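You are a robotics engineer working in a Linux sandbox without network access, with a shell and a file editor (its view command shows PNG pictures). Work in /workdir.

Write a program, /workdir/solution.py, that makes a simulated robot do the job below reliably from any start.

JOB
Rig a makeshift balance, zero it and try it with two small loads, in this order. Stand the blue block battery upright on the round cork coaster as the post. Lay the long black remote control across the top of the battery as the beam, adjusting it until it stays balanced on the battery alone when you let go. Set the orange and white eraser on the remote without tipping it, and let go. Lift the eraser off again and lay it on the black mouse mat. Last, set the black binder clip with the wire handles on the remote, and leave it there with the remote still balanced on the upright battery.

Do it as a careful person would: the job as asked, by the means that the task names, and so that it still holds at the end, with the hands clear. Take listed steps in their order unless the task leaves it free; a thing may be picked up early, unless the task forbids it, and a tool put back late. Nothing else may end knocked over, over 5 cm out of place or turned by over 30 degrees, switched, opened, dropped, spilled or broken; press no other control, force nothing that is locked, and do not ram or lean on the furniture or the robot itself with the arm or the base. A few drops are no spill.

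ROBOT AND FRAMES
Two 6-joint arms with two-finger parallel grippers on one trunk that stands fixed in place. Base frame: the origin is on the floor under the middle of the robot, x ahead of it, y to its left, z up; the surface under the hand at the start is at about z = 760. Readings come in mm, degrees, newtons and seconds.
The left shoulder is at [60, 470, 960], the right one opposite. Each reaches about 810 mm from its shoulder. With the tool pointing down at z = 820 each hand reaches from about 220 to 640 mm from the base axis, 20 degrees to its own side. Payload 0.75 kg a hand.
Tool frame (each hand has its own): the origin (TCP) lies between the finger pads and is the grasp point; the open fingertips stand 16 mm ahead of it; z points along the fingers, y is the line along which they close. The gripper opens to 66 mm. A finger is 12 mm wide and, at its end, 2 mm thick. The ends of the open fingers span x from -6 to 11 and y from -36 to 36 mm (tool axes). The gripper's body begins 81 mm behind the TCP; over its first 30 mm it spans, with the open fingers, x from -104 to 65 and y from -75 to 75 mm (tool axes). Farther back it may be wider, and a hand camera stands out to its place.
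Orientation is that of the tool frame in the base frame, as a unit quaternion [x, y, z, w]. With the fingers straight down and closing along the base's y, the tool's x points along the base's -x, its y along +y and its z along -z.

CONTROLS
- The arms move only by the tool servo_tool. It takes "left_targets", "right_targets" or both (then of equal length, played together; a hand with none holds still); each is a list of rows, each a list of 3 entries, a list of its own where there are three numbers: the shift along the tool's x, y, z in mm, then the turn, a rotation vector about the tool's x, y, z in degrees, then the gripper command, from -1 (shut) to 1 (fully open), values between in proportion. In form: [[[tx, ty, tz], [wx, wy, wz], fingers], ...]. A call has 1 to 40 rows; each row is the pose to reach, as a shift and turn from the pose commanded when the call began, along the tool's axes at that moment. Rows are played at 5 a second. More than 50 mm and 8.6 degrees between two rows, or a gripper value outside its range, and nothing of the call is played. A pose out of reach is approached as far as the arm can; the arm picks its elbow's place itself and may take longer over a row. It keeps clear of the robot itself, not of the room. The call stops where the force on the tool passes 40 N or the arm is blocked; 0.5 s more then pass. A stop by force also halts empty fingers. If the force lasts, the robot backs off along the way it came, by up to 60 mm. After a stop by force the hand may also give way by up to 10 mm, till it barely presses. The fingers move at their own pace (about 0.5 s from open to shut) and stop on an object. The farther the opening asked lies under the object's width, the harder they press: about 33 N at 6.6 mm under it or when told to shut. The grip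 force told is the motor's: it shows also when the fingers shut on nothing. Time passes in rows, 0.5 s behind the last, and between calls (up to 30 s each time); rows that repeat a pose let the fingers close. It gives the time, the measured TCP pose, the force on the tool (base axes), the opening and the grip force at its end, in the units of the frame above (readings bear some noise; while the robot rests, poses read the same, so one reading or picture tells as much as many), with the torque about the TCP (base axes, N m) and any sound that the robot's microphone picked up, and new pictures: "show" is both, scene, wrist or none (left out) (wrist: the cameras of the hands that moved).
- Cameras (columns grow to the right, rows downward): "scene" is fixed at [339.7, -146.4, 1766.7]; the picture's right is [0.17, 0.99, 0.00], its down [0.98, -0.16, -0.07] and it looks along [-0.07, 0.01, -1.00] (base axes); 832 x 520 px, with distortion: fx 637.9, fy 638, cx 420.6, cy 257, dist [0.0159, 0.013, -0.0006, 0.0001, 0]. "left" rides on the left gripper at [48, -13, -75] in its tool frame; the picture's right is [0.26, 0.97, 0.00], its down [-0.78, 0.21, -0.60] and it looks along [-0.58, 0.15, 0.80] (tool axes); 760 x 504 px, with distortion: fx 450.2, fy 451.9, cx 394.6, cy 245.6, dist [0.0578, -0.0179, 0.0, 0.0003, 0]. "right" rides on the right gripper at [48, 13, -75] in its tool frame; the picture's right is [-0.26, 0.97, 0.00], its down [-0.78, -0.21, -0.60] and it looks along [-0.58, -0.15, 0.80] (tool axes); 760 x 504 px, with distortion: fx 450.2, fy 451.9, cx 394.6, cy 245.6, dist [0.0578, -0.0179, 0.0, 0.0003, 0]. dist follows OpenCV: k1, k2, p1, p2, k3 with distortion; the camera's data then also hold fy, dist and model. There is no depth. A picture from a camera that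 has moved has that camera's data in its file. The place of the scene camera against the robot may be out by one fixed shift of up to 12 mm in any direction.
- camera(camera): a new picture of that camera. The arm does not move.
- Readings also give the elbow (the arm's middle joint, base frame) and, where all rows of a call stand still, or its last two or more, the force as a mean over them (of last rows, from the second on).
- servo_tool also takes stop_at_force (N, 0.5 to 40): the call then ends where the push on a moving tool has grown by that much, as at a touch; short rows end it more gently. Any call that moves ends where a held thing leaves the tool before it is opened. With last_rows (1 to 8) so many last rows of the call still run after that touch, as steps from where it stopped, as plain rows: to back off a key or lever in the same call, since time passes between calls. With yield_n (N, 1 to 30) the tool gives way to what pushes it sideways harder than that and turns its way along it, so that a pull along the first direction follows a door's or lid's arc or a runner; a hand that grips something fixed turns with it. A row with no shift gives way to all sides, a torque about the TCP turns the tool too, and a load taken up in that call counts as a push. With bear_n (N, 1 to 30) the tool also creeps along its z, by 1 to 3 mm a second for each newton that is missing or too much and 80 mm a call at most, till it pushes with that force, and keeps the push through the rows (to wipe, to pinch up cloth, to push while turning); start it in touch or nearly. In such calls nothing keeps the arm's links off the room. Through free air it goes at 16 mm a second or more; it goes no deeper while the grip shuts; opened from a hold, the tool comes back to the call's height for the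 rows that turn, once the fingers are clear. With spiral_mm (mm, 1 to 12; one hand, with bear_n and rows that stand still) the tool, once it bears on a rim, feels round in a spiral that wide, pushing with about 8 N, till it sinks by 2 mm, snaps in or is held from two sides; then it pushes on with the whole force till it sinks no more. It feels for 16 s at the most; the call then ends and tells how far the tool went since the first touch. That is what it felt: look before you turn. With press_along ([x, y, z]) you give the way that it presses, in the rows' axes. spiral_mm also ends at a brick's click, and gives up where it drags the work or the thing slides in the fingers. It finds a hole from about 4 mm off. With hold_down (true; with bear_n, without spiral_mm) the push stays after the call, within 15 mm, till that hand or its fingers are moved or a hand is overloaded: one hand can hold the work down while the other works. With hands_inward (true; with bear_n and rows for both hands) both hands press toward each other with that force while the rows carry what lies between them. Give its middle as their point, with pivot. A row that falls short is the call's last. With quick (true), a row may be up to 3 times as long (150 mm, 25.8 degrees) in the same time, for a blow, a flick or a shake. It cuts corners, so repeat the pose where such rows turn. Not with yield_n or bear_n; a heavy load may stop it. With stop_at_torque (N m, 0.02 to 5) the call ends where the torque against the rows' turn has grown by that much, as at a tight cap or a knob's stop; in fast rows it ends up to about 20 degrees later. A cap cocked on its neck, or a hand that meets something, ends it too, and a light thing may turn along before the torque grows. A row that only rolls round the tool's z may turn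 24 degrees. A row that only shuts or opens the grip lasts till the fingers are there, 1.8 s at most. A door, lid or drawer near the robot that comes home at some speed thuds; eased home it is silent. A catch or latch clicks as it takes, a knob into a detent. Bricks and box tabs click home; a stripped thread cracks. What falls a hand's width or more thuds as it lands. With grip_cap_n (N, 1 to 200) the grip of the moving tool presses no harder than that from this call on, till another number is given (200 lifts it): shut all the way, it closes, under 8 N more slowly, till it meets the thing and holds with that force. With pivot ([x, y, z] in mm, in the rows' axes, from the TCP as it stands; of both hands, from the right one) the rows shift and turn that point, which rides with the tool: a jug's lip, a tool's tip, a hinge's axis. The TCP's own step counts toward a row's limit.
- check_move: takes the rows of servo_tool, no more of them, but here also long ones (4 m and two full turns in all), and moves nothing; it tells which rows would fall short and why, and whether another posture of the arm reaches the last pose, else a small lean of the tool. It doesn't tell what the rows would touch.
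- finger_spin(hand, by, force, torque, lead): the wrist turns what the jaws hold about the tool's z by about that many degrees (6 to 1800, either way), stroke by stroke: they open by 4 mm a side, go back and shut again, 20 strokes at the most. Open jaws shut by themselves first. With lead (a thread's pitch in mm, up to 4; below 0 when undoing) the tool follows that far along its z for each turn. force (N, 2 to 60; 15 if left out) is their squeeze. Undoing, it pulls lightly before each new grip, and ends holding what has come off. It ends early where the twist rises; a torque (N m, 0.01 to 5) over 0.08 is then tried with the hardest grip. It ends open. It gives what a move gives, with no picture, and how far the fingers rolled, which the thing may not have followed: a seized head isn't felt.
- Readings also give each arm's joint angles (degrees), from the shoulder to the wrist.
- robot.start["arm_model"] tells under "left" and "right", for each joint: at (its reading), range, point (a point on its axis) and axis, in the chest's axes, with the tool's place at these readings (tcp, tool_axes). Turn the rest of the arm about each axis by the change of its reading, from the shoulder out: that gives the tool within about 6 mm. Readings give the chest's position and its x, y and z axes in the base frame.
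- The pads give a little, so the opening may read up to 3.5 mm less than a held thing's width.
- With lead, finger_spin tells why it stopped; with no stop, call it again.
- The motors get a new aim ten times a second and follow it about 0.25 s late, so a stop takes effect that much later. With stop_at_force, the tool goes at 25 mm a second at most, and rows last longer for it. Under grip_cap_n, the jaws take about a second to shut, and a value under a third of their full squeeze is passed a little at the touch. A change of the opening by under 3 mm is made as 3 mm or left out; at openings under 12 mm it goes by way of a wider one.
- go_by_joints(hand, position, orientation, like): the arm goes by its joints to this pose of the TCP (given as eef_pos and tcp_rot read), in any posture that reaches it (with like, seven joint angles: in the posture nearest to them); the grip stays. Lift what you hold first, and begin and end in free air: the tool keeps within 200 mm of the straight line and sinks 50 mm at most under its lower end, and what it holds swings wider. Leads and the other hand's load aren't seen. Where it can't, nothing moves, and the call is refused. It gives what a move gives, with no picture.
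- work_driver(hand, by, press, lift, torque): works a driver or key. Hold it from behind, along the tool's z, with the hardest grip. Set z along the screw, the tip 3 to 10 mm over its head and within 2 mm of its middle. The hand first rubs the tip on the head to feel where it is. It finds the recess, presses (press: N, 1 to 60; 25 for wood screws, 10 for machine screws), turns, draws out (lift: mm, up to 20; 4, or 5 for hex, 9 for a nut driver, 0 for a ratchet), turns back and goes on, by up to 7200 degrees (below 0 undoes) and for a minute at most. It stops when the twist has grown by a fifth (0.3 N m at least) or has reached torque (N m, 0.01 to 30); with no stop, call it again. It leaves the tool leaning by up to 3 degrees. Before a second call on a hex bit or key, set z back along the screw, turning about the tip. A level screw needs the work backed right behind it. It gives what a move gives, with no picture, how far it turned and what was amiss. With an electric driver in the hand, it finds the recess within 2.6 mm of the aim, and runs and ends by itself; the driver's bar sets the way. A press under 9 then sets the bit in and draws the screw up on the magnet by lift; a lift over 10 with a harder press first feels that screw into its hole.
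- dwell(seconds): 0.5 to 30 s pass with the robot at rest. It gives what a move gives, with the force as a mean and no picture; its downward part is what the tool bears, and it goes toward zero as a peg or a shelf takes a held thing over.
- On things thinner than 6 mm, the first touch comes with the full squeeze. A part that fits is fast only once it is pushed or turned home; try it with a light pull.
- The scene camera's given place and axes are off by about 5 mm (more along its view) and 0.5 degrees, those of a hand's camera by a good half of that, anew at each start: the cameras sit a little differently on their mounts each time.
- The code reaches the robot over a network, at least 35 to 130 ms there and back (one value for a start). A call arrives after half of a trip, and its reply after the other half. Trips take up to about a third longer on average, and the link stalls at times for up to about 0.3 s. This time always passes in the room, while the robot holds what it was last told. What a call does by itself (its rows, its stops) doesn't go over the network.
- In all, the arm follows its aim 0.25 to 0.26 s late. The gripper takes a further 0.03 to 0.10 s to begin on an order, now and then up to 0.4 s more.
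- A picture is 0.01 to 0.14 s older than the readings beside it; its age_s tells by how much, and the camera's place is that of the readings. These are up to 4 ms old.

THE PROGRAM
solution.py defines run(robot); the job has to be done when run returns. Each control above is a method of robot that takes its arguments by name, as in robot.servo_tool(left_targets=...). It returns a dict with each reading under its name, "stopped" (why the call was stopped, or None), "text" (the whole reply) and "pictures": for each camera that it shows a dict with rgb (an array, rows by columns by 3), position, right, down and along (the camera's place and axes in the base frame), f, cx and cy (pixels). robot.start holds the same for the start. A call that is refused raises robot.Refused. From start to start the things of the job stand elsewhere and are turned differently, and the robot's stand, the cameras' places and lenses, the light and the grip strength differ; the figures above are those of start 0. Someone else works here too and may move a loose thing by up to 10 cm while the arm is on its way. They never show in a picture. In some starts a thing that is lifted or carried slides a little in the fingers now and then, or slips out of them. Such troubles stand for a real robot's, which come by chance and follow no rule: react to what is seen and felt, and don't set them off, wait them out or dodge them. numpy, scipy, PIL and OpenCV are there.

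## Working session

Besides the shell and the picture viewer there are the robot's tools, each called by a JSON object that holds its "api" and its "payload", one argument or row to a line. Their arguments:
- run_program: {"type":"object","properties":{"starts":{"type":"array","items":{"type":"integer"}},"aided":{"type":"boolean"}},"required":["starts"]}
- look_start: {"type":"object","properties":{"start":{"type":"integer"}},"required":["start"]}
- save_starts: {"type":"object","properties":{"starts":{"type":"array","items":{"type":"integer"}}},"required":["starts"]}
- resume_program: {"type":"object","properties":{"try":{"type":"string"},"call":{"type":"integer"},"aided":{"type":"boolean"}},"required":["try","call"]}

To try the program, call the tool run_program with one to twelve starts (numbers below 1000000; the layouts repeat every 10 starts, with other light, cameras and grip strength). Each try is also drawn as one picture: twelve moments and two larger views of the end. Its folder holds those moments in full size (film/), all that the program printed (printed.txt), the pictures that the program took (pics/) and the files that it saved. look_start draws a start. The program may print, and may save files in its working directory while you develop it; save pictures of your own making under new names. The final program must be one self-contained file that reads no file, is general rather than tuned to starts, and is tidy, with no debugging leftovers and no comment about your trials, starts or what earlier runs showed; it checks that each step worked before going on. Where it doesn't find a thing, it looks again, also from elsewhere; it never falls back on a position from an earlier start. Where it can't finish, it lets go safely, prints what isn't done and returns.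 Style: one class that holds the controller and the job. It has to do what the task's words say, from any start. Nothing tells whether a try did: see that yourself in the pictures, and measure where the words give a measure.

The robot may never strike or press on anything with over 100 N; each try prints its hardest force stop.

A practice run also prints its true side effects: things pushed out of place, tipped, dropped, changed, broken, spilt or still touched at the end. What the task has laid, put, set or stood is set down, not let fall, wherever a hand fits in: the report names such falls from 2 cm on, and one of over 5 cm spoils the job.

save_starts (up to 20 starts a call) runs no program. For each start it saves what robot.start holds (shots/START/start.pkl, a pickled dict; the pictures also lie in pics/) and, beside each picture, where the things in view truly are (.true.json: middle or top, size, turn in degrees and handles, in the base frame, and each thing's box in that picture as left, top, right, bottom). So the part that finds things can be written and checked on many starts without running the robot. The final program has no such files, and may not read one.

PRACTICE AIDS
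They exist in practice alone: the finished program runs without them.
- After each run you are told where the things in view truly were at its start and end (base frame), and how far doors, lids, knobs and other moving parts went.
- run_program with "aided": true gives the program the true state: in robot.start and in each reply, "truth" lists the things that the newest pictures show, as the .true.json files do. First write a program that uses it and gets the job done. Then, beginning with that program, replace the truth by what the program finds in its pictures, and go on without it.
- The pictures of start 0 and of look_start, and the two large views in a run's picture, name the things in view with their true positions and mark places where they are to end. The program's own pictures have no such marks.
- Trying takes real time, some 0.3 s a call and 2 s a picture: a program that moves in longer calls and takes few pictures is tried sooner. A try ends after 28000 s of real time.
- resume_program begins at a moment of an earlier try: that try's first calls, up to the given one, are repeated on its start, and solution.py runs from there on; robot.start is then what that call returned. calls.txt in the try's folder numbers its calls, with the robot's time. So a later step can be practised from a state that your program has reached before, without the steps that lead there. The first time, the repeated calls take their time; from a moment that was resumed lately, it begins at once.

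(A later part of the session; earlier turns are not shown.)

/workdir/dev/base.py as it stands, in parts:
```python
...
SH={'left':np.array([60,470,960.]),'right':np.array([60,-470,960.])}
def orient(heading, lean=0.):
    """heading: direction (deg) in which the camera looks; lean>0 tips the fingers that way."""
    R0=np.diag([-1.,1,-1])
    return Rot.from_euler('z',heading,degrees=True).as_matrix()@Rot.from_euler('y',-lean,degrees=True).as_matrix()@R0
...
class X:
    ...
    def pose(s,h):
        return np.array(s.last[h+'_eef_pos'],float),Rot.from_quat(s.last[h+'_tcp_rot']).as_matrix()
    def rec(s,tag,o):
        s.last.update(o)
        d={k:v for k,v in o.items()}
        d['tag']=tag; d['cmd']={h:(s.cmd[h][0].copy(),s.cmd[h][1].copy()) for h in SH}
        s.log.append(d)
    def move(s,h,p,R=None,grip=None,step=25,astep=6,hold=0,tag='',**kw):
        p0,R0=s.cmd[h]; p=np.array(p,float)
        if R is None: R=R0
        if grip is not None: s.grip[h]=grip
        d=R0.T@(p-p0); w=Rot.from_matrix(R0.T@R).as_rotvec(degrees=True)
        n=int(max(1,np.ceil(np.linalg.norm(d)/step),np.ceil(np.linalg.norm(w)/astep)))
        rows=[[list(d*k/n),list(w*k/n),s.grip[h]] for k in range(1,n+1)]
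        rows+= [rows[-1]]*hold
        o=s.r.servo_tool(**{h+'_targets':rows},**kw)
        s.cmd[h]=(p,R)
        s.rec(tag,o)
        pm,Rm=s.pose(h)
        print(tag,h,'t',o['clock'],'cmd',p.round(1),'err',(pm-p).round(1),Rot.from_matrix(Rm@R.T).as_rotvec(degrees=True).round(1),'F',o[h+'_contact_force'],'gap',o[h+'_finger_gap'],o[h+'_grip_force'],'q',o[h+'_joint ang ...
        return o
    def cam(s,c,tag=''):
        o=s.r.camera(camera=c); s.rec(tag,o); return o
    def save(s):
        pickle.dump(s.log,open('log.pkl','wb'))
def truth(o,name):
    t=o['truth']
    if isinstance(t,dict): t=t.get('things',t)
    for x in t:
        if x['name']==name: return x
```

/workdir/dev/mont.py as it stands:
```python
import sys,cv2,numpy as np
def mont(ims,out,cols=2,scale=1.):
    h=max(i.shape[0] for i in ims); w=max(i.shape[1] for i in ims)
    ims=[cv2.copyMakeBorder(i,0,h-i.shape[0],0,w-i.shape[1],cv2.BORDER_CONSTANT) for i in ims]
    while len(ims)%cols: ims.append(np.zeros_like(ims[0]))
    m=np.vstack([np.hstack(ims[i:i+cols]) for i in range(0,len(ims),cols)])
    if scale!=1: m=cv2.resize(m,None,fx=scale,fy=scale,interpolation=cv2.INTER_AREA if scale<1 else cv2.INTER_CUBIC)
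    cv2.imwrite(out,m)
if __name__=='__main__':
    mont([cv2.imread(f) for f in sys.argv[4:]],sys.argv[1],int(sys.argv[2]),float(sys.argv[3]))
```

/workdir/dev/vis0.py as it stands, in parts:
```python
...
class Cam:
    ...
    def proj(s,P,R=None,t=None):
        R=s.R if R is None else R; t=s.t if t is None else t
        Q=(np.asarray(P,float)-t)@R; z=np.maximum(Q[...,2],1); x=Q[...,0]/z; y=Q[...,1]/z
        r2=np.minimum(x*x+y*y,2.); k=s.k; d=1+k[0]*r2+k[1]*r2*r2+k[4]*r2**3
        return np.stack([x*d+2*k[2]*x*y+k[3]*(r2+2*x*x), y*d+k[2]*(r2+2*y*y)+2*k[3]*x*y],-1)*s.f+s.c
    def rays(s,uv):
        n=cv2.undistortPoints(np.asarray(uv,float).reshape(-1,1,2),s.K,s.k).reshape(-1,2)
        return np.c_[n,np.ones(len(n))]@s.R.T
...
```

```bash
cd /workdir; cat > dev/kin.py <<'EOF'
import numpy as np, pickle
from scipy.spatial.transform import Rotation as Rot
class Kin:
    def __init__(s,m,chest):
        J=[0,1,3,4,5,6]; s.J=J
        s.at=np.array(m['at'])[J]; s.pt=np.array(m['point'])[J]+chest; s.ax=np.array(m['axis'])[J]; s.ax/=np.linalg.norm(s.ax,axis=1)[:,None]
        s.tcp=np.array(m['tcp'])+chest; u,_,v=np.linalg.svd(np.array(m['tool_axes']).T); s.R=u@v
    def fk(s,q):
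        R=np.eye(3); t=np.zeros(3); P=[];A=[]
        for k in range(6):
            P.append(R@s.pt[k]+t); A.append(R@s.ax[k])
            r=Rot.from_rotvec(s.ax[k]*(q[k]-s.at[k]),degrees=True).as_matrix()
            t=t+R@(s.pt[k]-r@s.pt[k]); R=R@r
        return R@s.tcp+t,R@s.R,np.array(P),np.array(A)
    def ik(s,p,R,q):
        q=np.array(q,float)
        for i in range(20):
            p0,R0,P,A=s.fk(q); e=np.r_[Rot.from_matrix(R@R0.T).as_rotvec()*200,p-p0]
            J=np.r_[A.T*200,np.cross(A,p0-P).T]
            q+=np.degrees(np.linalg.solve(J.T@J+np.eye(6)*1,J.T@e))
        return q
EOF
cat > dev/errfit.py <<'EOF'
import sys; sys.path.insert(0,'/workdir/dev')
from kin import *
np.set_printoptions(suppress=True,linewidth=170,precision=2)
for run in sys.argv[1:]:
    L=pickle.load(open(run+'/log.pkl','rb')); G=pickle.load(open(run+'/gt.pkl','rb'))
    for h in('right','left'):
        K=Kin(L[0]['arm_model'][h],np.array(L[0]['chest position']))
        rows={k:[] for k in ['off','mount','grav','dir','base']}; Y=[];W=[];fe=[];prev=None
        for g in G:
            if g['h']!=h: continue
            q=np.array(g['q'])[K.J]; p,R,P,A=K.fk(q); fe.append(np.r_[p-g['p'],Rot.from_matrix(R@g['R'].T).as_rotvec(degrees=True)])
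            J=np.r_[A.T,np.cross(A,g['ct']-P).T*np.pi/180]
            ms=[(P[1]+P[2])/2,(P[2]+P[4])/2,P[4]*.5+p*.5]; m=[.8,.8,.9]
            tau=np.array([sum(m[i]*A[k]@np.cross(ms[i]-P[k],[0,0,-9.81e-3]) for i in range(3) if k<=[1,2,5][i]) for k in range(6)])
            sg=np.zeros(6) if prev is None else np.tanh((q-prev)/1.); prev=q
            rows['off'].append(J); rows['mount'].append(np.kron(np.eye(2),g['R'])); rows['grav'].append((J*tau)[:,1:5]); rows['dir'].append(J*sg)
            rows['base'].append(np.block([[np.eye(3),np.zeros((3,3))],[np.cross(np.eye(3),g['ct']-P[1]).T*np.pi/180,np.eye(3)]]))
            Y.append(g['x']); W.append(np.linalg.cholesky(np.linalg.inv(g['cov']+np.diag([.03]*3+[.1]*3)**2)).T)
        print(run,h,'fk err max',abs(np.array(fe)).max(0))
        Y=np.array(Y); pri={'off':[3]*6,'mount':[.3]*3+[2]*3,'grav':[1]*4,'dir':[.5]*6,'base':[.5]*3+[3]*3}
        for use in (['off','mount'],['off','mount','grav'],['off','mount','dir'],['off','mount','grav','dir'],['off','mount','grav','dir','base']):
            A=np.concatenate([np.array(rows[k]) for k in use],2); pr=np.concatenate([pri[k] for k in use])
            Aw=np.vstack([w@a for w,a in zip(W,A)]+[np.diag(1/pr)]); yw=np.concatenate([w@y for w,y in zip(W,Y)]+[pr*0])
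            z=np.linalg.lstsq(Aw,yw,rcond=None)[0]; r=Y-A@z
            print('  ',use,'rms',r.std(0),'chi %.1f'%np.sqrt(np.mean((Aw@z-yw)**2)))
            if len(use)in(2,4): print('      ',z)
EOF
python3 dev/errfit.py runs/004_start0 runs/004_start7
```

```text
runs/004_start0 right fk err max [0.46 0.5  0.76 0.16 0.1  0.15]
   ['off', 'mount'] rms [0.13 0.09 0.11 0.62 0.53 0.45] chi 1.4
       [-0.39 -0.3   0.18  1.92 -0.83 -0.22 -0.11  0.02 -0.09 -0.71  1.44 -3.55]
   ['off', 'mount', 'grav'] rms [0.12 0.09 0.11 0.64 0.5  0.43] chi 1.0
   ['off', 'mount', 'dir'] rms [0.13 0.09 0.11 0.62 0.54 0.44] chi 1.3
   ['off', 'mount', 'grav', 'dir'] rms [0.12 0.09 0.11 0.64 0.5  0.43] chi 1.0
       [-0.39 -0.7   0.62  1.96 -0.82 -0.25 -0.1   0.08 -0.08 -0.85  1.31 -3.12  0.05 -0.11 -0.12 -0.17  0.   -0.   -0.    0.    0.    0.01]
   ['off', 'mount', 'grav', 'dir', 'base'] rms [0.1  0.09 0.11 0.62 0.4  0.43] chi 0.9
runs/004_start0 left fk err max [0.44 0.47 0.87 0.13 0.13 0.17]
   ['off', 'mount'] rms [0.08 0.06 0.04 0.47 0.45 0.49] chi 2.2
       [-0.81 -0.52  0.96  2.83 -1.36 -0.2  -0.22 -0.34 -0.03  2.37 -2.11 -4.87]
   ['off', 'mount', 'grav'] rms [0.06 0.05 0.03 0.42 0.42 0.37] chi 1.7
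   ['off', 'mount', 'dir'] rms [0.07 0.06 0.03 0.47 0.43 0.48] chi 2.0
   ['off', 'mount', 'grav', 'dir'] rms [0.06 0.05 0.03 0.41 0.42 0.37] chi 1.6
       [-0.82 -1.27  0.9   2.83 -1.36 -0.21 -0.19 -0.19 -0.05  2.23 -2.12 -3.3   0.06  0.06 -0.09 -0.09  0.01  0.01  0.01 -0.   -0.   -0.02]
   ['off', 'mount', 'grav', 'dir', 'base'] rms [0.05 0.04 0.03 0.22 0.31 0.24] chi 0.9
runs/004_start7 right fk err max [0.76 0.43 0.92 0.15 0.15 0.12]
   ['off', 'mount'] rms [0.13 0.1  0.14 0.64 0.47 0.68] chi 1.7
       [ 0.53 -0.29  0.47 -1.46 -0.74 -2.72 -0.24  0.18 -0.07  2.67  2.73 -2.96]
   ['off', 'mount', 'grav'] rms [0.13 0.1  0.14 0.66 0.49 0.7 ] chi 1.6
   ['off', 'mount', 'dir'] rms [0.12 0.1  0.15 0.63 0.46 0.65] chi 1.6
   ['off', 'mount', 'grav', 'dir'] rms [0.13 0.1  0.14 0.65 0.49 0.68] chi 1.5
       [ 0.54 -0.57  0.92 -1.47 -0.74 -2.7  -0.25  0.2  -0.08  2.58  2.64 -2.53  0.03 -0.12  0.21  0.2   0.01 -0.03 -0.02  0.03  0.    0.01]
   ['off', 'mount', 'grav', 'dir', 'base'] rms [0.12 0.09 0.14 0.59 0.52 0.6 ] chi 1.4
runs/004_start7 left fk err max [0.66 0.55 0.96 0.15 0.15 0.14]
   ['off', 'mount'] rms [0.06 0.08 0.07 0.56 0.59 0.4 ] chi 2.1
       [ 0.61 -0.18  0.25 -0.71 -1.71  0.26 -0.25 -0.31  0.04 -1.43 -1.79 -3.49]
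   ['off', 'mount', 'grav'] rms [0.08 0.07 0.07 0.53 0.61 0.37] chi 1.8
   ['off', 'mount', 'dir'] rms [0.06 0.08 0.07 0.53 0.58 0.42] chi 1.9
   ['off', 'mount', 'grav', 'dir'] rms [0.08 0.07 0.07 0.51 0.59 0.39] chi 1.7
       [ 0.59 -0.74  0.09 -0.74 -1.79  0.26 -0.19 -0.21  0.03 -1.5  -1.9  -2.38  0.05  0.07 -0.05  0.31  0.01  0.02  0.03  0.02  0.01  0.02]
   ['off', 'mount', 'grav', 'dir', 'base'] rms [0.07 0.05 0.07 0.43 0.44 0.29] chi 1.3
```

```bash
cd /workdir; python3 dev/mont.py pics/a.png 4 0.55 $(for s in 1 2 3 4 5 6 7 8 9 10 11 12 13 14 15 16 17 18 19 0; do echo shots/$s/pics/000_right.png; done)
```

```text
(no output)
```

View /workdir/pics/a.png

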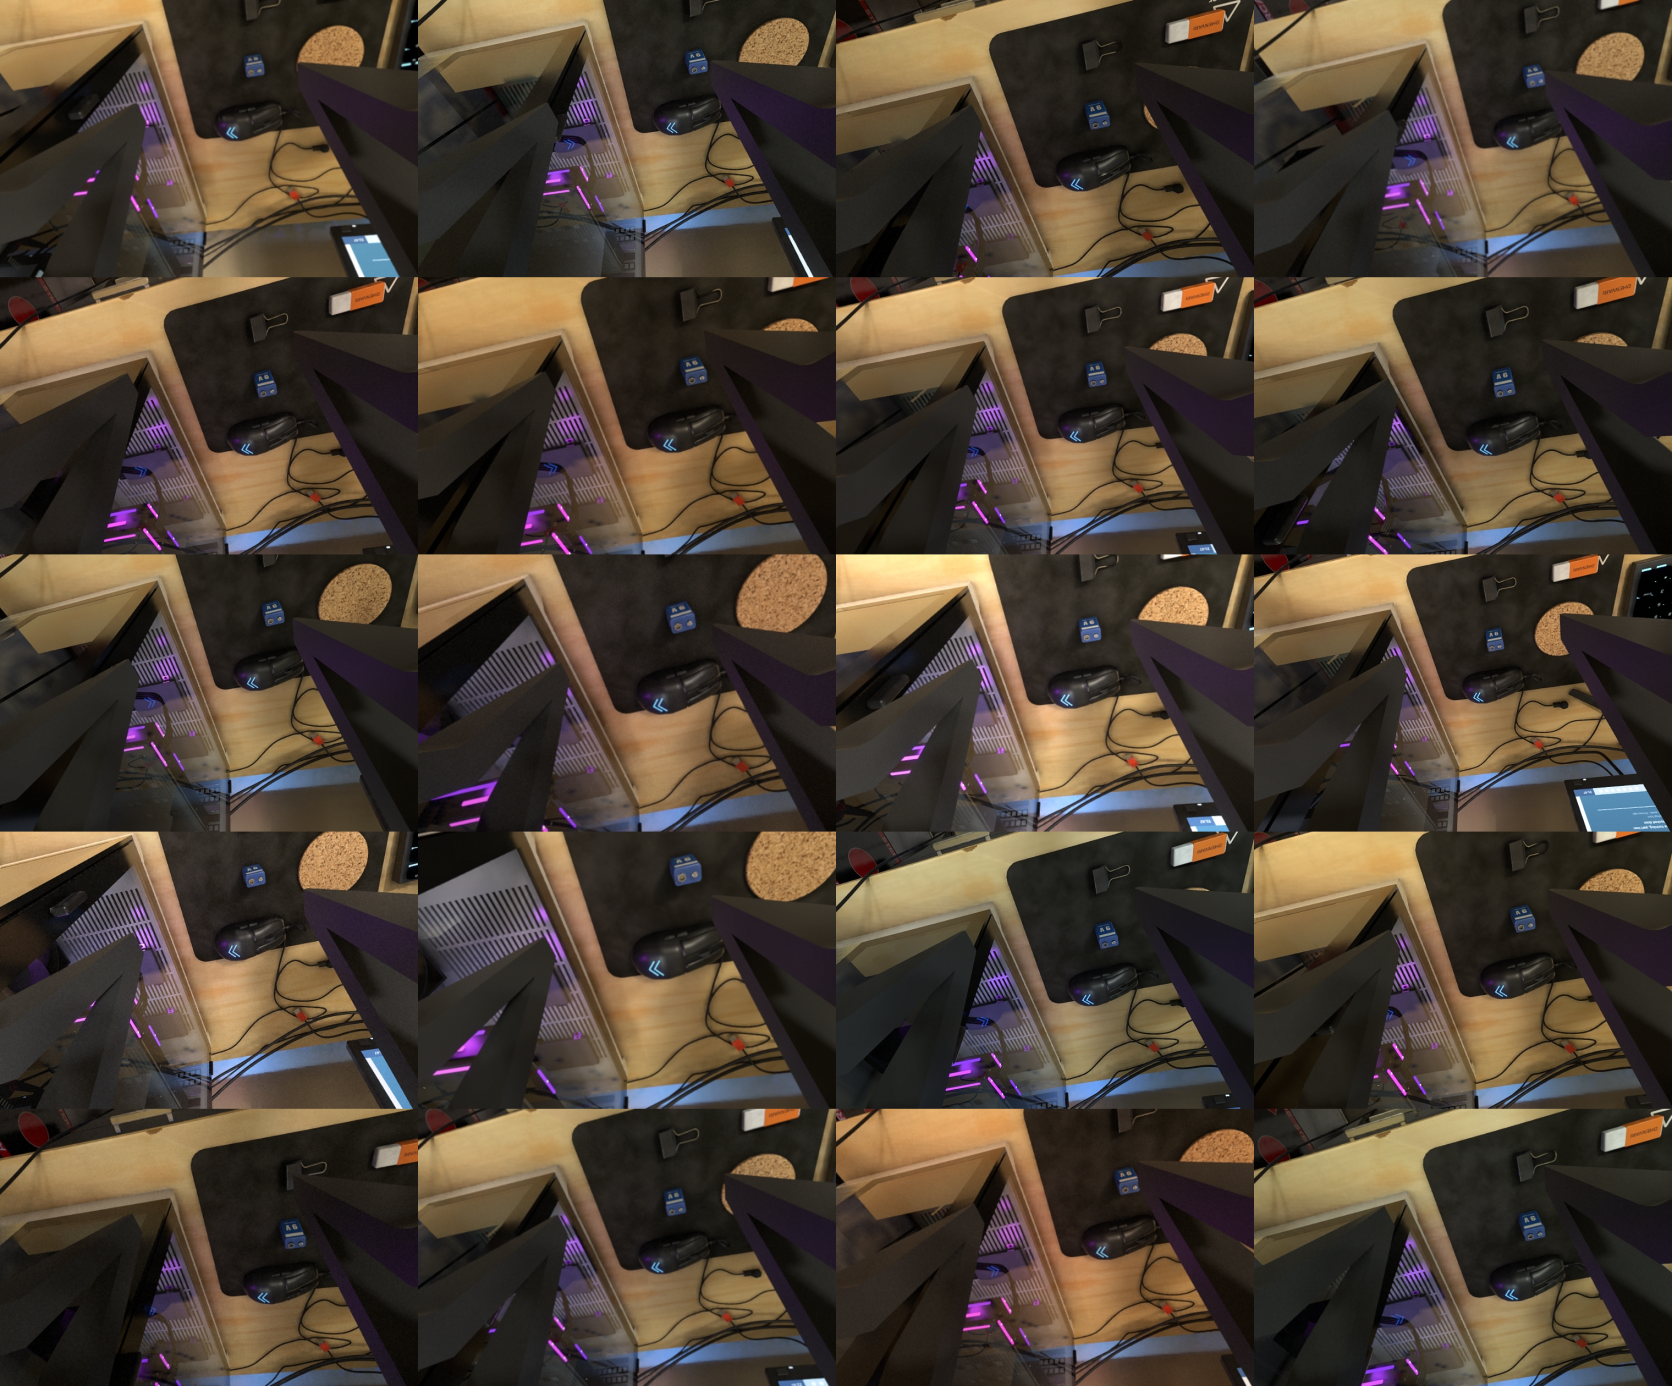

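```bash
cd /workdir; python3 - <<'EOF'
import sys; sys.path.insert(0,'/workdir/dev')
from vis0 import *; from mont import mont
np.set_printoptions(suppress=True,linewidth=170,precision=2)
ims=[]
for s in range(20):
    d=pickle.load(open(f'shots/{s}/start.pkl','rb'))
    o=[]
    for h in ('left','right'):
        c=Cam(d['pictures'][h]); R=Rot.from_quat(d[h+'_tcp_rot']).as_matrix(); p=np.array(d[h+'_eef_pos'])
        o+=[(R.T@(c.t-p)).round(1),(R.T@c.R[:,2]).round(2),c.f,c.c]
        if s in(0,7,10,19) and h=='right' or s in (7,19):
            im=cv2.cvtColor((255*(c.rgb/255.)**.55).astype(np.uint8),cv2.COLOR_RGB2BGR)
            for x in(-6,11):
                for y in(-36,-33,33,36):
                    uv=c.proj(p+R@[x,y,16]); cv2.circle(im,tuple(uv.round().astype(int)),2,(0,255,0),-1)
            ims.append(im[40:340])
    print(s,*o,c.k[:2])
mont(ims,'pics/a.png')
EOF
```

```text
0 [ 47.7 -13.  -75.2] [-0.58  0.15  0.8 ] [450.2 451.9] [394.6 245.6] [ 49.1  12.3 -75. ] [-0.58 -0.15  0.8 ] [450.2 451.9] [394.6 245.6] [ 0.06 -0.02]
1 [ 48.4 -12.4 -74.9] [-0.58  0.15  0.8 ] [450.2 451.9] [394.6 245.6] [ 47.6  13.  -75. ] [-0.58 -0.15  0.8 ] [450.2 451.9] [394.6 245.6] [ 0.06 -0.02]
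2 [ 47.7 -12.3 -75.1] [-0.58  0.15  0.8 ] [450.2 451.9] [394.6 245.6] [ 48.   12.1 -74.8] [-0.58 -0.15  0.8 ] [450.2 451.9] [394.6 245.6] [ 0.06 -0.02]
3 [ 48.8 -12.6 -75. ] [-0.58  0.15  0.8 ] [450.2 451.9] [394.6 245.6] [ 48.2  13.2 -75. ] [-0.58 -0.15  0.8 ] [450.2 451.9] [394.6 245.6] [ 0.06 -0.02]
4 [ 48.  -12.5 -74.7] [-0.58  0.15  0.8 ] [450.2 451.9] [394.6 245.6] [ 47.5  12.4 -74.9] [-0.58 -0.15  0.8 ] [450.2 451.9] [394.6 245.6] [ 0.06 -0.02]
5 [ 48.1 -13.2 -74.9] [-0.58  0.15  0.8 ] [450.2 451.9] [394.6 245.6] [ 48.8  12.8 -74.9] [-0.58 -0.15  0.8 ] [450.2 451.9] [394.6 245.6] [ 0.06 -0.02]
6 [ 48.6 -13.3 -74.9] [-0.58  0.15  0.8 ] [450.2 451.9] [394.6 245.6] [ 48.3  13.4 -75. ] [-0.58 -0.15  0.8 ] [450.2 451.9] [394.6 245.6] [ 0.06 -0.02]
7 [ 48.4 -12.1 -74.9] [-0.58  0.15  0.8 ] [450.2 451.9] [394.6 245.6] [ 47.1  12.8 -75. ] [-0.57 -0.15  0.8 ] [450.2 451.9] [394.6 245.6] [ 0.06 -0.02]
8 [ 48.5 -12.5 -74.9] [-0.58  0.15  0.8 ] [450.2 451.9] [394.6 245.6] [ 47.8  12.8 -75.1] [-0.58 -0.15  0.8 ] [450.2 451.9] [394.6 245.6] [ 0.06 -0.02]
9 [ 48.6 -12.4 -74.7] [-0.58  0.15  0.8 ] [450.2 451.9] [394.6 245.6] [ 47.4  13.2 -75. ] [-0.58 -0.15  0.8 ] [450.2 451.9] [394.6 245.6] [ 0.06 -0.02]
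10 [ 48.2 -13.1 -75.1] [-0.58  0.15  0.8 ] [450.2 451.9] [394.6 245.6] [ 48.3  13.  -75.1] [-0.58 -0.15  0.8 ] [450.2 451.9] [394.6 245.6] [ 0.06 -0.02]
11 [ 48.4 -12.2 -74.8] [-0.58  0.15  0.8 ] [450.2 451.9] [394.6 245.6] [ 47.6  12.3 -74.6] [-0.58 -0.15  0.8 ] [450.2 451.9] [394.6 245.6] [ 0.06 -0.02]
12 [ 48.  -12.4 -75. ] [-0.58  0.15  0.8 ] [450.2 451.9] [394.6 245.6] [ 47.9  12.3 -74.9] [-0.58 -0.15  0.8 ] [450.2 451.9] [394.6 245.6] [ 0.06 -0.02]
13 [ 48.7 -12.8 -75.1] [-0.58  0.15  0.8 ] [450.2 451.9] [394.6 245.6] [ 47.9  13.4 -75. ] [-0.58 -0.15  0.8 ] [450.2 451.9] [394.6 245.6] [ 0.06 -0.02]
14 [ 48.7 -12.5 -75.1] [-0.58  0.15  0.8 ] [450.2 451.9] [394.6 245.6] [ 47.6  13.2 -75. ] [-0.58 -0.15  0.8 ] [450.2 451.9] [394.6 245.6] [ 0.06 -0.02]
15 [ 48.6 -12.4 -74.5] [-0.58  0.15  0.8 ] [450.2 451.9] [394.6 245.6] [ 48.1  13.  -74.9] [-0.58 -0.15  0.8 ] [450.2 451.9] [394.6 245.6] [ 0.06 -0.02]
16 [ 48.9 -12.8 -74.8] [-0.58  0.15  0.8 ] [450.2 451.9] [394.6 245.6] [ 47.6  13.1 -74.8] [-0.58 -0.15  0.8 ] [450.2 451.9] [394.6 245.6] [ 0.06 -0.02]
17 [ 48.2 -13.3 -74.8] [-0.58  0.15  0.8 ] [450.2 451.9] [394.6 245.6] [ 48.8  13.  -75.1] [-0.58 -0.15  0.8 ] [450.2 451.9] [394.6 245.6] [ 0.06 -0.02]
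18 [ 48.  -13.5 -74.9] [-0.58  0.15  0.8 ] [450.2 451.9] [394.6 245.6] [ 49.3  13.4 -75.2] [-0.58 -0.15  0.8 ] [450.2 451.9] [394.6 245.6] [ 0.06 -0.02]
19 [ 48.1 -12.7 -74.9] [-0.58  0.15  0.8 ] [450.2 451.9] [394.6 245.6] [ 48.   12.1 -75.1] [-0.58 -0.15  0.8 ] [450.2 451.9] [394.6 245.6] [ 0.06 -0.02]
```

View /workdir/pics/a.png

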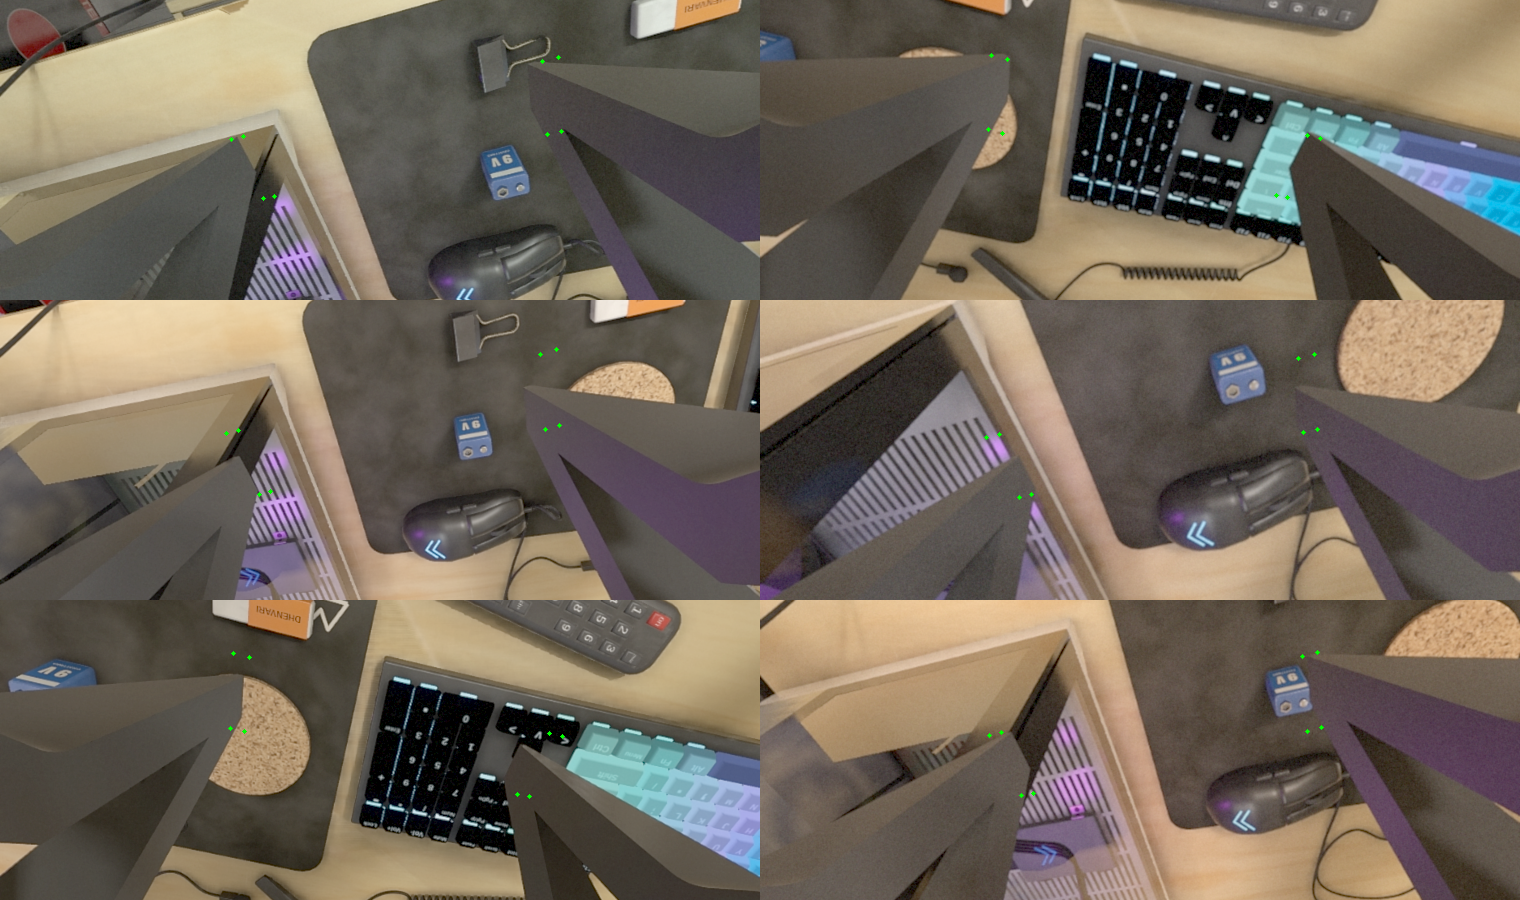

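```bash
cd /workdir; python3 - <<'EOF'
import sys; sys.path.insert(0,'/workdir/dev')
from vis0 import *; from mont import mont
np.set_printoptions(suppress=True,linewidth=170,precision=2)
ims=[]
for run in ('runs/004_start0','runs/004_start7'):
    L=pickle.load(open(run+'/log.pkl','rb'))
    for h in ('left','right'):
        S=[];M=[]
        for d in L:
            if h in d.get('pictures',{}):
                c=Cam(d['pictures'][h]); R=Rot.from_quat(d[h+'_tcp_rot']).as_matrix(); p=np.array(d[h+'_eef_pos'])
                S.append(c.rgb); M.append(np.r_[R.T@(c.t-p),Rot.from_matrix(R.T@c.R).as_rotvec(degrees=True)])
        print(run,h,np.mean(M,0),np.std(M,0))
        im=np.mean(S,0); ims.append(cv2.cvtColor((255*np.clip(im/140.,0,1)**.7).astype(np.uint8),cv2.COLOR_RGB2BGR))
mont(ims,'pics/a.png')
EOF
```

```text
runs/004_start0 left [ 47.69 -12.47 -74.76 -31.26 -23.97  72.36] [0.15 0.23 0.15 0.05 0.05 0.03]
runs/004_start0 right [ 48.83  12.97 -75.06 -25.66 -33.36 100.67] [0.17 0.37 0.18 0.07 0.07 0.05]
runs/004_start7 left [ 48.58 -12.62 -75.15 -31.1  -24.04  72.34] [0.15 0.3  0.19 0.07 0.05 0.05]
runs/004_start7 right [ 47.75  12.13 -74.9  -25.59 -33.25 100.79] [0.3  0.25 0.19 0.08 0.07 0.05]
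```

View /workdir/pics/a.png

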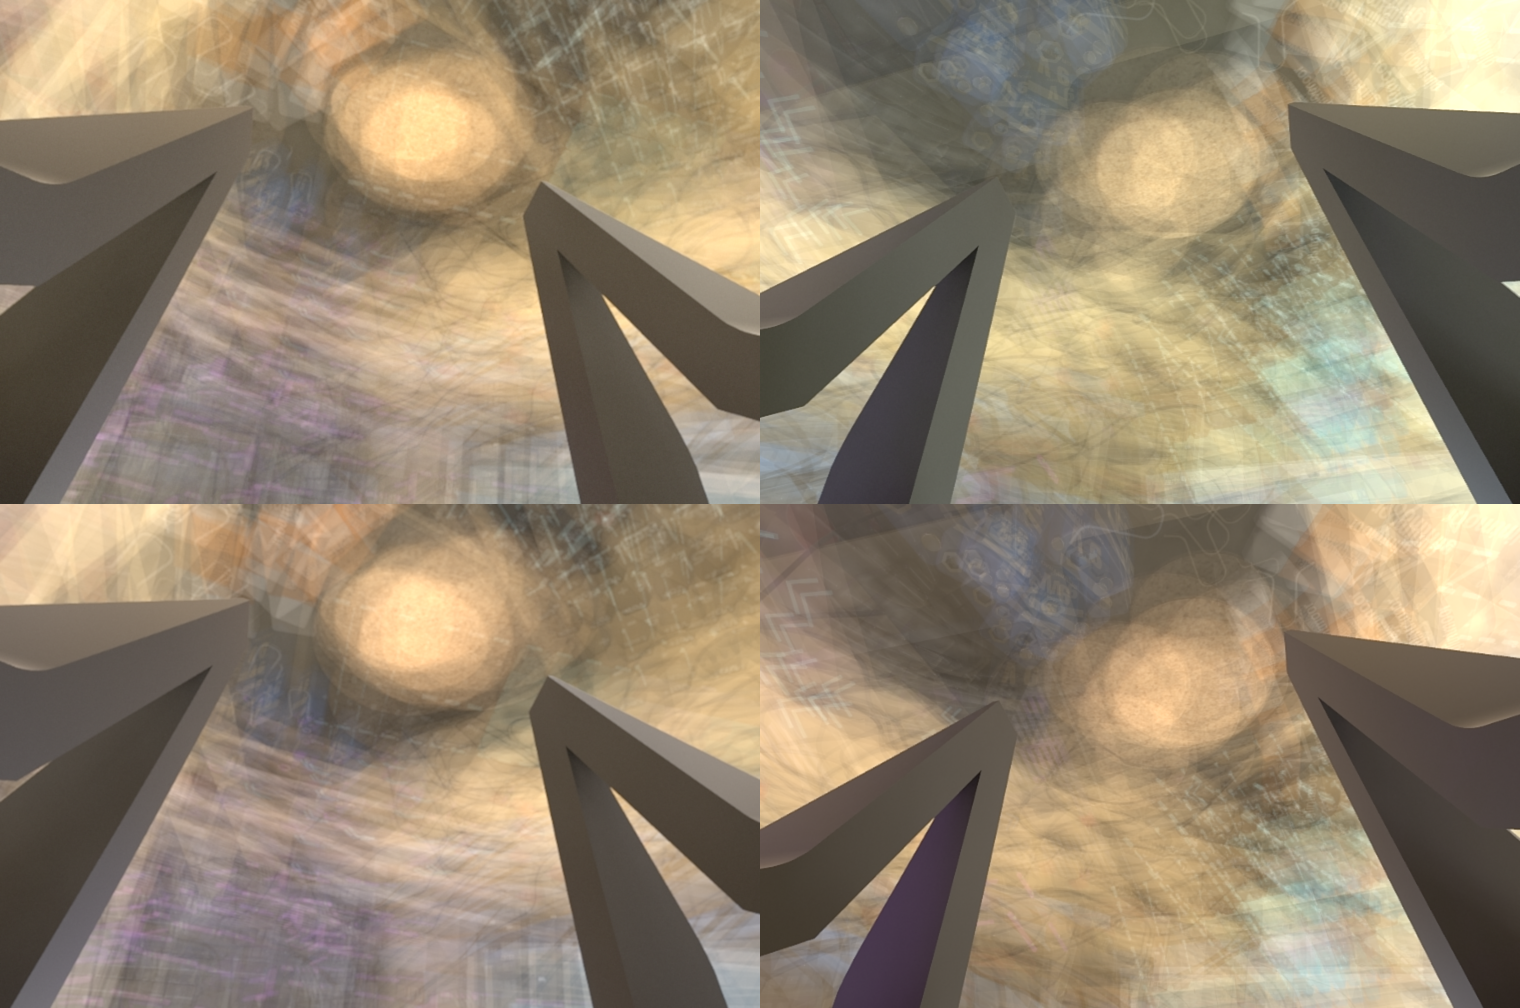

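```bash
cd /workdir; cat > dev/fing.py <<'EOF'
import sys; sys.path.insert(0,'/workdir/dev')
from vis0 import *; from mont import mont
from scipy.optimize import least_squares
from scipy.ndimage import map_coordinates, gaussian_filter1d
np.set_printoptions(suppress=True,linewidth=170,precision=2)
# hand-picked polylines: outer-near end, near corner, far corner, far end ; finger at -y first
PL={('0','left'):[[(0,120),(252,107),(249,152),(60,503)],[(759,293),(542,181),(523,216),(581,503)]],
    ('0','right'):[[(0,293),(239,177),(257,214),(191,503)],[(759,112),(529,102),(530,147),(718,503)]],
    ('7','left'):[[(0,103),(250,96),(247,141),(50,503)],[(759,290),(549,171),(530,208),(592,503)]],
    ('7','right'):[[(0,325),(239,196),(257,233),(194,503)],[(759,154),(525,126),(526,171),(697,503)]]}
MT={('0','right'):[-0.11,0.02,-0.09,-0.71,1.44,-3.55],('0','left'):[-0.22,-0.34,-0.03,2.37,-2.11,-4.87],('7','right'):[-0.24,0.18,-0.07,2.67,2.73,-2.96],('7','left'):[-0.25,-0.31,0.04,-1.43,-1.79,-3.49]}
D=[]
for (s,h),pl in PL.items():
    L=pickle.load(open(f'runs/004_start{s}/log.pkl','rb')); S=[];M=[]
    for d in L:
        if h in d.get('pictures',{}):
            c=Cam(d['pictures'][h]); R=Rot.from_quat(d[h+'_tcp_rot']).as_matrix(); p=np.array(d[h+'_eef_pos'])
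            S.append(c.rgb); M.append(np.r_[R.T@(c.t-p),Rot.from_matrix(R.T@c.R).as_rotvec(degrees=True)])
    im=np.std(np.array(S,np.float32)[...,0],0); im=np.mean(np.array(S,np.float32)[...,0],0); m=np.mean(M,0); c.t=m[:3]; c.R=Rot.from_rotvec(m[3:],degrees=True).as_matrix()
    for f,line in enumerate(pl):
        line=np.array(line,float); cen=line.mean(0)
        for e in range(3):
            a,b=line[e],line[e+1]; n=np.array([(b-a)[1],-(b-a)[0]]); n/=np.linalg.norm(n); n*=np.sign(n@(a-cen))
            uv=np.linspace(a,b,32 if e!=1 else 14)[2:-2]; ss=np.arange(-6,6.1,.25); Q=uv[:,None]+ss[None,:,None]*n
            g=gaussian_filter1d(map_coordinates(im,[Q[...,1],Q[...,0]],order=1,mode='nearest'),3,axis=1,order=1)*4
            k=g.argmax(1); ok=g.max(1)>3; q=(uv+ss[k][:,None]*n)[ok]
            if len(q): D.append((s,h,f,e,c,q,L[0][h+'_finger_gap']))
keys=list(PL)
def F(z,show=False):
    o=[]; xn,xf,A1,A2,B1=z[:5]; 
    for s,h,f,e,c,q,gap in D:
        i=keys.index((s,h)); m=z[6+6*i:12+6*i]; sg=2*f-1; y=gap/2
        pts=np.array([[xn+A1,sg*(y+A2),-34],[xn,sg*y,16],[xf,sg*y,16],[xf+B1,sg*(y+z[5]),-34]])
        R=Rot.from_rotvec(m[:3],degrees=True).as_matrix(); d=c.rays(q)@R.T; d/=np.linalg.norm(d,axis=1)[:,None]
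        n=np.cross(pts[e]-c.t-m[3:],pts[e+1]-c.t-m[3:]); n/=np.linalg.norm(n); o.append(d@n*450)
        if show: print(s,h,f,e,len(q),np.median(abs(o[-1])).round(2),end=' | ')
    for i,k in enumerate(keys): o.append((z[6+6*i:12+6*i]-MT[k])*[10,10,10,.05,.05,.05])
    o.append([(xn+xf)*10,z[5]*.1])
    return np.concatenate(o)
r=least_squares(F,np.r_[6,-6,20,10,-10,0,np.ravel([MT[k] for k in keys])],loss='soft_l1',f_scale=.5)
F(r.x,True); print(); print(r.x[:6]); 
for i,k in enumerate(keys): print(k,r.x[6+6*i:12+6*i],MT[k])
EOF
python3 dev/fing.py
```

```text
0 left 0 0 25 0.11 | 0 left 0 1 2 0.32 | 0 left 0 2 27 0.1 | 0 left 1 0 28 0.17 | 0 left 1 1 10 0.14 | 0 left 1 2 28 0.09 | 0 right 0 0 24 0.06 | 0 right 0 2 27 0.07 | 0 right 1 0 27 0.2 | 0 right 1 1 10 0.09 | 0 right 1 2 28 0.09 | 7 left 0 0 28 0.08 | 7 left 0 2 26 0.05 | 7 left 1 0 14 0.45 | 7 left 1 1 10 0.12 | 7 left 1 2 28 0.08 | 7 right 0 0 27 0.05 | 7 right 0 1 1 0.04 | 7 right 0 2 28 0.08 | 7 right 1 0 28 0.15 | 7 right 1 1 10 0.25 | 7 right 1 2 28 0.11 | 
[  5.17  -5.17  10.38  21.01 -16.59   4.27]
('0', 'left') [ 0.22 -0.11 -0.16 -2.4  -0.31 -2.8 ] [-0.22, -0.34, -0.03, 2.37, -2.11, -4.87]
('0', 'right') [-0.22 -0.02 -0.03 -5.43  1.45 -2.12] [-0.11, 0.02, -0.09, -0.71, 1.44, -3.55]
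('7', 'left') [-0.24 -0.26 -0.06 -6.03 -0.25 -0.69] [-0.25, -0.31, 0.04, -1.43, -1.79, -3.49]
('7', 'right') [-0.2  -0.01 -0.08 -0.01  3.69 -1.97] [-0.24, 0.18, -0.07, 2.67, 2.73, -2.96]
```

```bash
cd /workdir; cat > dev/base2.py <<'EOF'
CAL={0:{'right':[-0.39,-0.3,0.18,1.92,-0.83,-0.22, 4,0,-2],'left':[-0.81,-0.52,0.96,2.83,-1.36,-0.2, 4,-1,-2]},
     7:{'right':[0.53,-0.29,0.47,-1.46,-0.74,-2.72, 3,0,-1.5],'left':[0.61,-0.18,0.25,-0.71,-1.71,0.26, 4,-1,-2.5]}}
class Y(X):
    def __init__(s,robot,cal):
        s.f=open('trace.txt','w')
        X.__init__(s,robot); s.cal={h:np.array(v) for h,v in cal.items()}
        s.K={h:Kin(robot.start['arm_model'][h],np.array(robot.start['chest position'])) for h in SH}
    def q(s,h): return np.array(s.last[h+'_joint angles'])[[0,1,3,4,5,6]]
    def corr(s,h,q,p,R):
        p0,R0,_,_=s.K[h].fk(q); p1,R1,_,_=s.K[h].fk(q+s.cal[h][:6]); D=R1@R0.T
        return p1+D@(p-p0)+D@R@s.cal[h][6:],D@R
    def true(s,h): return s.corr(h,s.q(h),*s.pose(h))
    def inv(s,h,p,R):
        q=s.K[h].ik(p-R@s.cal[h][6:],R,s.q(h)+s.cal[h][:6])-s.cal[h][:6]
        return s.K[h].fk(q)[:2]
    def raw(s,h,p,R=None,grip=None,step=25,astep=6,hold=0,tag='',**kw):
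        p0,R0=s.cmd[h]; p=np.array(p,float)
        if R is None: R=R0
        if grip is not None: s.grip[h]=grip/33.-1
        d=R0.T@(p-p0); w=Rot.from_matrix(R0.T@R).as_rotvec(degrees=True)
        n=int(max(1,np.ceil(np.linalg.norm(d)/step),np.ceil(np.linalg.norm(w)/astep)))
        rows=[[list(d*k/n),list(w*k/n),s.grip[h]] for k in range(1,n+1)]
        rows+= [rows[-1]]*hold
        o=s.r.servo_tool(**{h+'_targets':rows},**kw)
        s.cmd[h]=(p,R); s.rec(tag,o)
        pm,Rm=s.pose(h)
        print(tag,h,'t',o['clock'],'true',s.true(h)[0].round(1),'lag',(pm-p).round(1),'F',o[h+'_contact_force'],'gap',o[h+'_finger_gap'],o[h+'_grip_force'],o['stopped'] or '',o.get('sound',''),file=s.f,flush=True)
        return o
    def go(s,h,p,R,tol=None,n=8,**kw):
        p=np.array(p,float); pr,Rr=s.inv(h,p,R)
        if tol is None: return s.raw(h,pr,Rr,**kw)
        for i in range(n):
            pt,Rt=s.true(h); e=p-pt; w=Rot.from_matrix(R@Rt.T).as_rotvec(degrees=True)
            if np.linalg.norm(e)<tol and np.linalg.norm(w)<.5: break
            g=1 if i==0 else .8
            s.raw(h,s.cmd[h][0]+g*e,Rot.from_rotvec(g*w,degrees=True).as_matrix()@s.cmd[h][1],hold=1,**kw)
    def fingers(s,h,w,hold=3,**kw): return s.raw(h,*s.cmd[h],grip=w,hold=hold,**kw)
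    def see(s,c,names):
        o=s.cam(c,'see'); out=[]
        for n in names:
            t=truth(o,n); out.append(t)
            print('   ',n,t and (t['centre'],t['yaw'],t['tilt'],t['foot_top_z']),file=s.f,flush=True)
        return out
EOF
cat > dev/e4.py <<'EOF'
def run(robot):
    x=Y(robot,CAL[0])
    T={n:truth(robot.start,n) for n in ['block battery','coaster','remote control','eraser','binder clip']}
    c,b,r=[np.array(T[n]['centre']) for n in('coaster','block battery','remote control')]
    try:
        # finger pictures over the bare wood
        for k,(p,hd,le) in enumerate([([540,200,830],-20,-15),([540,230,840],-60,-5)]):
            x.go('left',np.array(p)*[1,1,0]+[-40,0,960],orient(hd,le)); x.go('left',p,orient(hd,le))
            for w in (66,50,35,20,8):
                x.fingers('left',w,tag='fing',show='wrist')
            x.fingers('left',66)
        x.go('left',[400,250,960],orient(-60,10))
        x.go('left',[290,260,950],orient(-70,10))
        R=orient(90,10)
        x.go('right',[b[0]-40,b[1]+20,900],orient(70,10))
        x.go('right',[b[0],b[1],850],R); x.go('right',[b[0],b[1],845],R,tol=1); x.see('right',['block battery'])
        tip=np.array([b[0],b[1],788.]); g=tip-R[:,2]*16
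        x.go('right',g+[0,0,8],R,tol=1,step=10,grip=40); x.go('right',g,R,tol=1); x.see('right',['block battery'])
        x.fingers('right',0,grip_cap_n=12,hold=6); x.see('right',['block battery'])
        x.raw('right',x.cmd['right'][0]+[0,0,30],step=10); x.see('right',['block battery'])
        R=orient(122,10)
        g=np.array([c[0],c[1],794.])-R[:,2]*16
        x.go('right',g+[0,0,25],R,step=15); x.go('right',g+[0,0,10],R,tol=1); x.see('right',['block battery'])
        for k in range(8):
            x.raw('right',x.cmd['right'][0]-[0,0,2],tag='down')
        x.see('right',['block battery'])
        x.fingers('right',40); x.raw('right',x.cmd['right'][0]+[0,0,60],step=10); x.see('right',['block battery'])
        x.go('right',[c[0]-110,c[1]-115,860],orient(45,20),grip=66);x.see('right',['block battery'])
    finally:
        x.save()
EOF
cat dev/base.py dev/kin.py dev/base2.py dev/e4.py > solution.py
```

```text
(no output)
```

{"api": "run_program", "payload": {
  "starts": [0],
  "aided": true
}}

```text
start 0: the program ran to its end; ended at 83 s after 71 calls; force stops 2, the hardest at 40 N; side effects: none; picture: runs/005_start0/film.png
truly, at the start (base frame, mm): block battery middle [410.0, -180.0, 787.0], turned -90.0 degrees; coaster middle [430.0, -60.0, 766.0], turned -90.0 degrees; remote control middle [290.0, 168.0, 769.0], turned 175.0 degrees; eraser middle [330.0, -50.0, 769.0], turned -90.0 degrees; mouse mat middle [422.0, -143.0, 761.0], turned -91.0 degrees; binder clip middle [330.0, -160.0, 771.0], turned 0.0 degrees; number pad enter key middle [370.0, 47.0, 786.0], slid to -0.0 (shut 0.0, open 4.0); number pad dot key middle [360.0, 66.0, 785.0], slid to -0.0 (shut 0.0, open 4.0); number pad three key middle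 [379.0, 66.0, 786.0], slid to -0.0 (shut 0.0, open 4.0); number pad two key middle [379.0, 85.0, 786.0], slid to -0.0 (shut 0.0, open 4.0); number pad zero key middle [360.0, 95.0, 785.0], slid to -0.0 (shut 0.0, open 4.0); number pad six key middle [398.0, 67.0, 787.0], slid to -0.0 (shut 0.0, open 4.0); number pad plus key middle [408.0, 48.0, 788.0], slid to -0.0 (shut 0.0, open 4.0); number pad five key middle [398.0, 86.0, 787.0], slid to -0.0 (shut 0.0, open 4.0); number pad one key middle [379.0, 104.0, 786.0], slid to -0.0 (shut 0.0, open 4.0); number pad nine key middle [417.0, 67.0, 788.0], slid to -0.0 (shut 0.0, open 4.0)
truly, at the end (base frame, mm): block battery middle [435.0, -58.0, 793.0], turned -59.0 degrees; coaster middle [430.0, -60.0, 766.0], turned -90.0 degrees; remote control middle [290.0, 168.0, 769.0], turned 175.0 degrees; eraser middle [330.0, -50.0, 769.0], turned -90.0 degrees; mouse mat middle [422.0, -143.0, 761.0], turned -91.0 degrees; binder clip middle [330.0, -160.0, 771.0], turned 0.0 degrees; forward thumb button middle [488.0, -191.0, 784.0], slid to -0.0 (shut 0.0, open 1.0); back thumb button middle [489.0, -207.0, 784.0], slid to -0.0 (shut 0.0, open 1.0); left mouse button middle [502.0, -169.0, 789.0], slid to -0.0 (shut 0.0, open 1.0); scroll wheel middle [517.0, -168.0, 786.0], turned to -0.0 degrees (shut 0.0, open 360.0); fn key middle [358.0, 240.0, 785.0], slid to -0.0 (shut 0.0, open 4.0); menu key middle [359.0, 216.0, 785.0], slid to -0.0 (shut 0.0, open 4.0); second alt key middle [358.0, 264.0, 785.0], slid to -0.0 (shut 0.0, open 4.0); second ctrl key middle [359.0, 192.0, 785.0], slid to -0.0 (shut 0.0, open 4.0); computer mouse middle [520.0, -200.0, 783.0], turned 0.0 degrees; slash key middle [377.0,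 243.0, 786.0], slid to -0.0 (shut 0.0, open 4.0)
truly, parts that move: number pad enter key slides from 0 (shut) to 4 (open) mm: -0 at the start, -0 to -0 on the way, -0 at the end; number pad dot key slides from 0 (shut) to 4 (open) mm: -0 at the start, -0 to -0 on the way, -0 at the end; number pad three key slides from 0 (shut) to 4 (open) mm: -0 at the start, -0 to -0 on the way, -0 at the end; number pad two key slides from 0 (shut) to 4 (open) mm: -0 at the start, -0 to -0 on the way, -0 at the end; number pad zero key slides from 0 (shut) to 4 (open) mm: -0 at the start, -0 to -0 on the way, -0 at the end; number pad six key slides from 0 (shut) to 4 (open) mm: -0 at the start, -0 to -0 on the way, -0 at the end; number pad plus key slides from 0 (shut) to 4 (open) mm: -0 at the start, -0 to -0 on the way, -0 at the end; number pad five key slides from 0 (shut) to 4 (open) mm: -0 at the start, -0 to -0 on the way, -0 at the end
```

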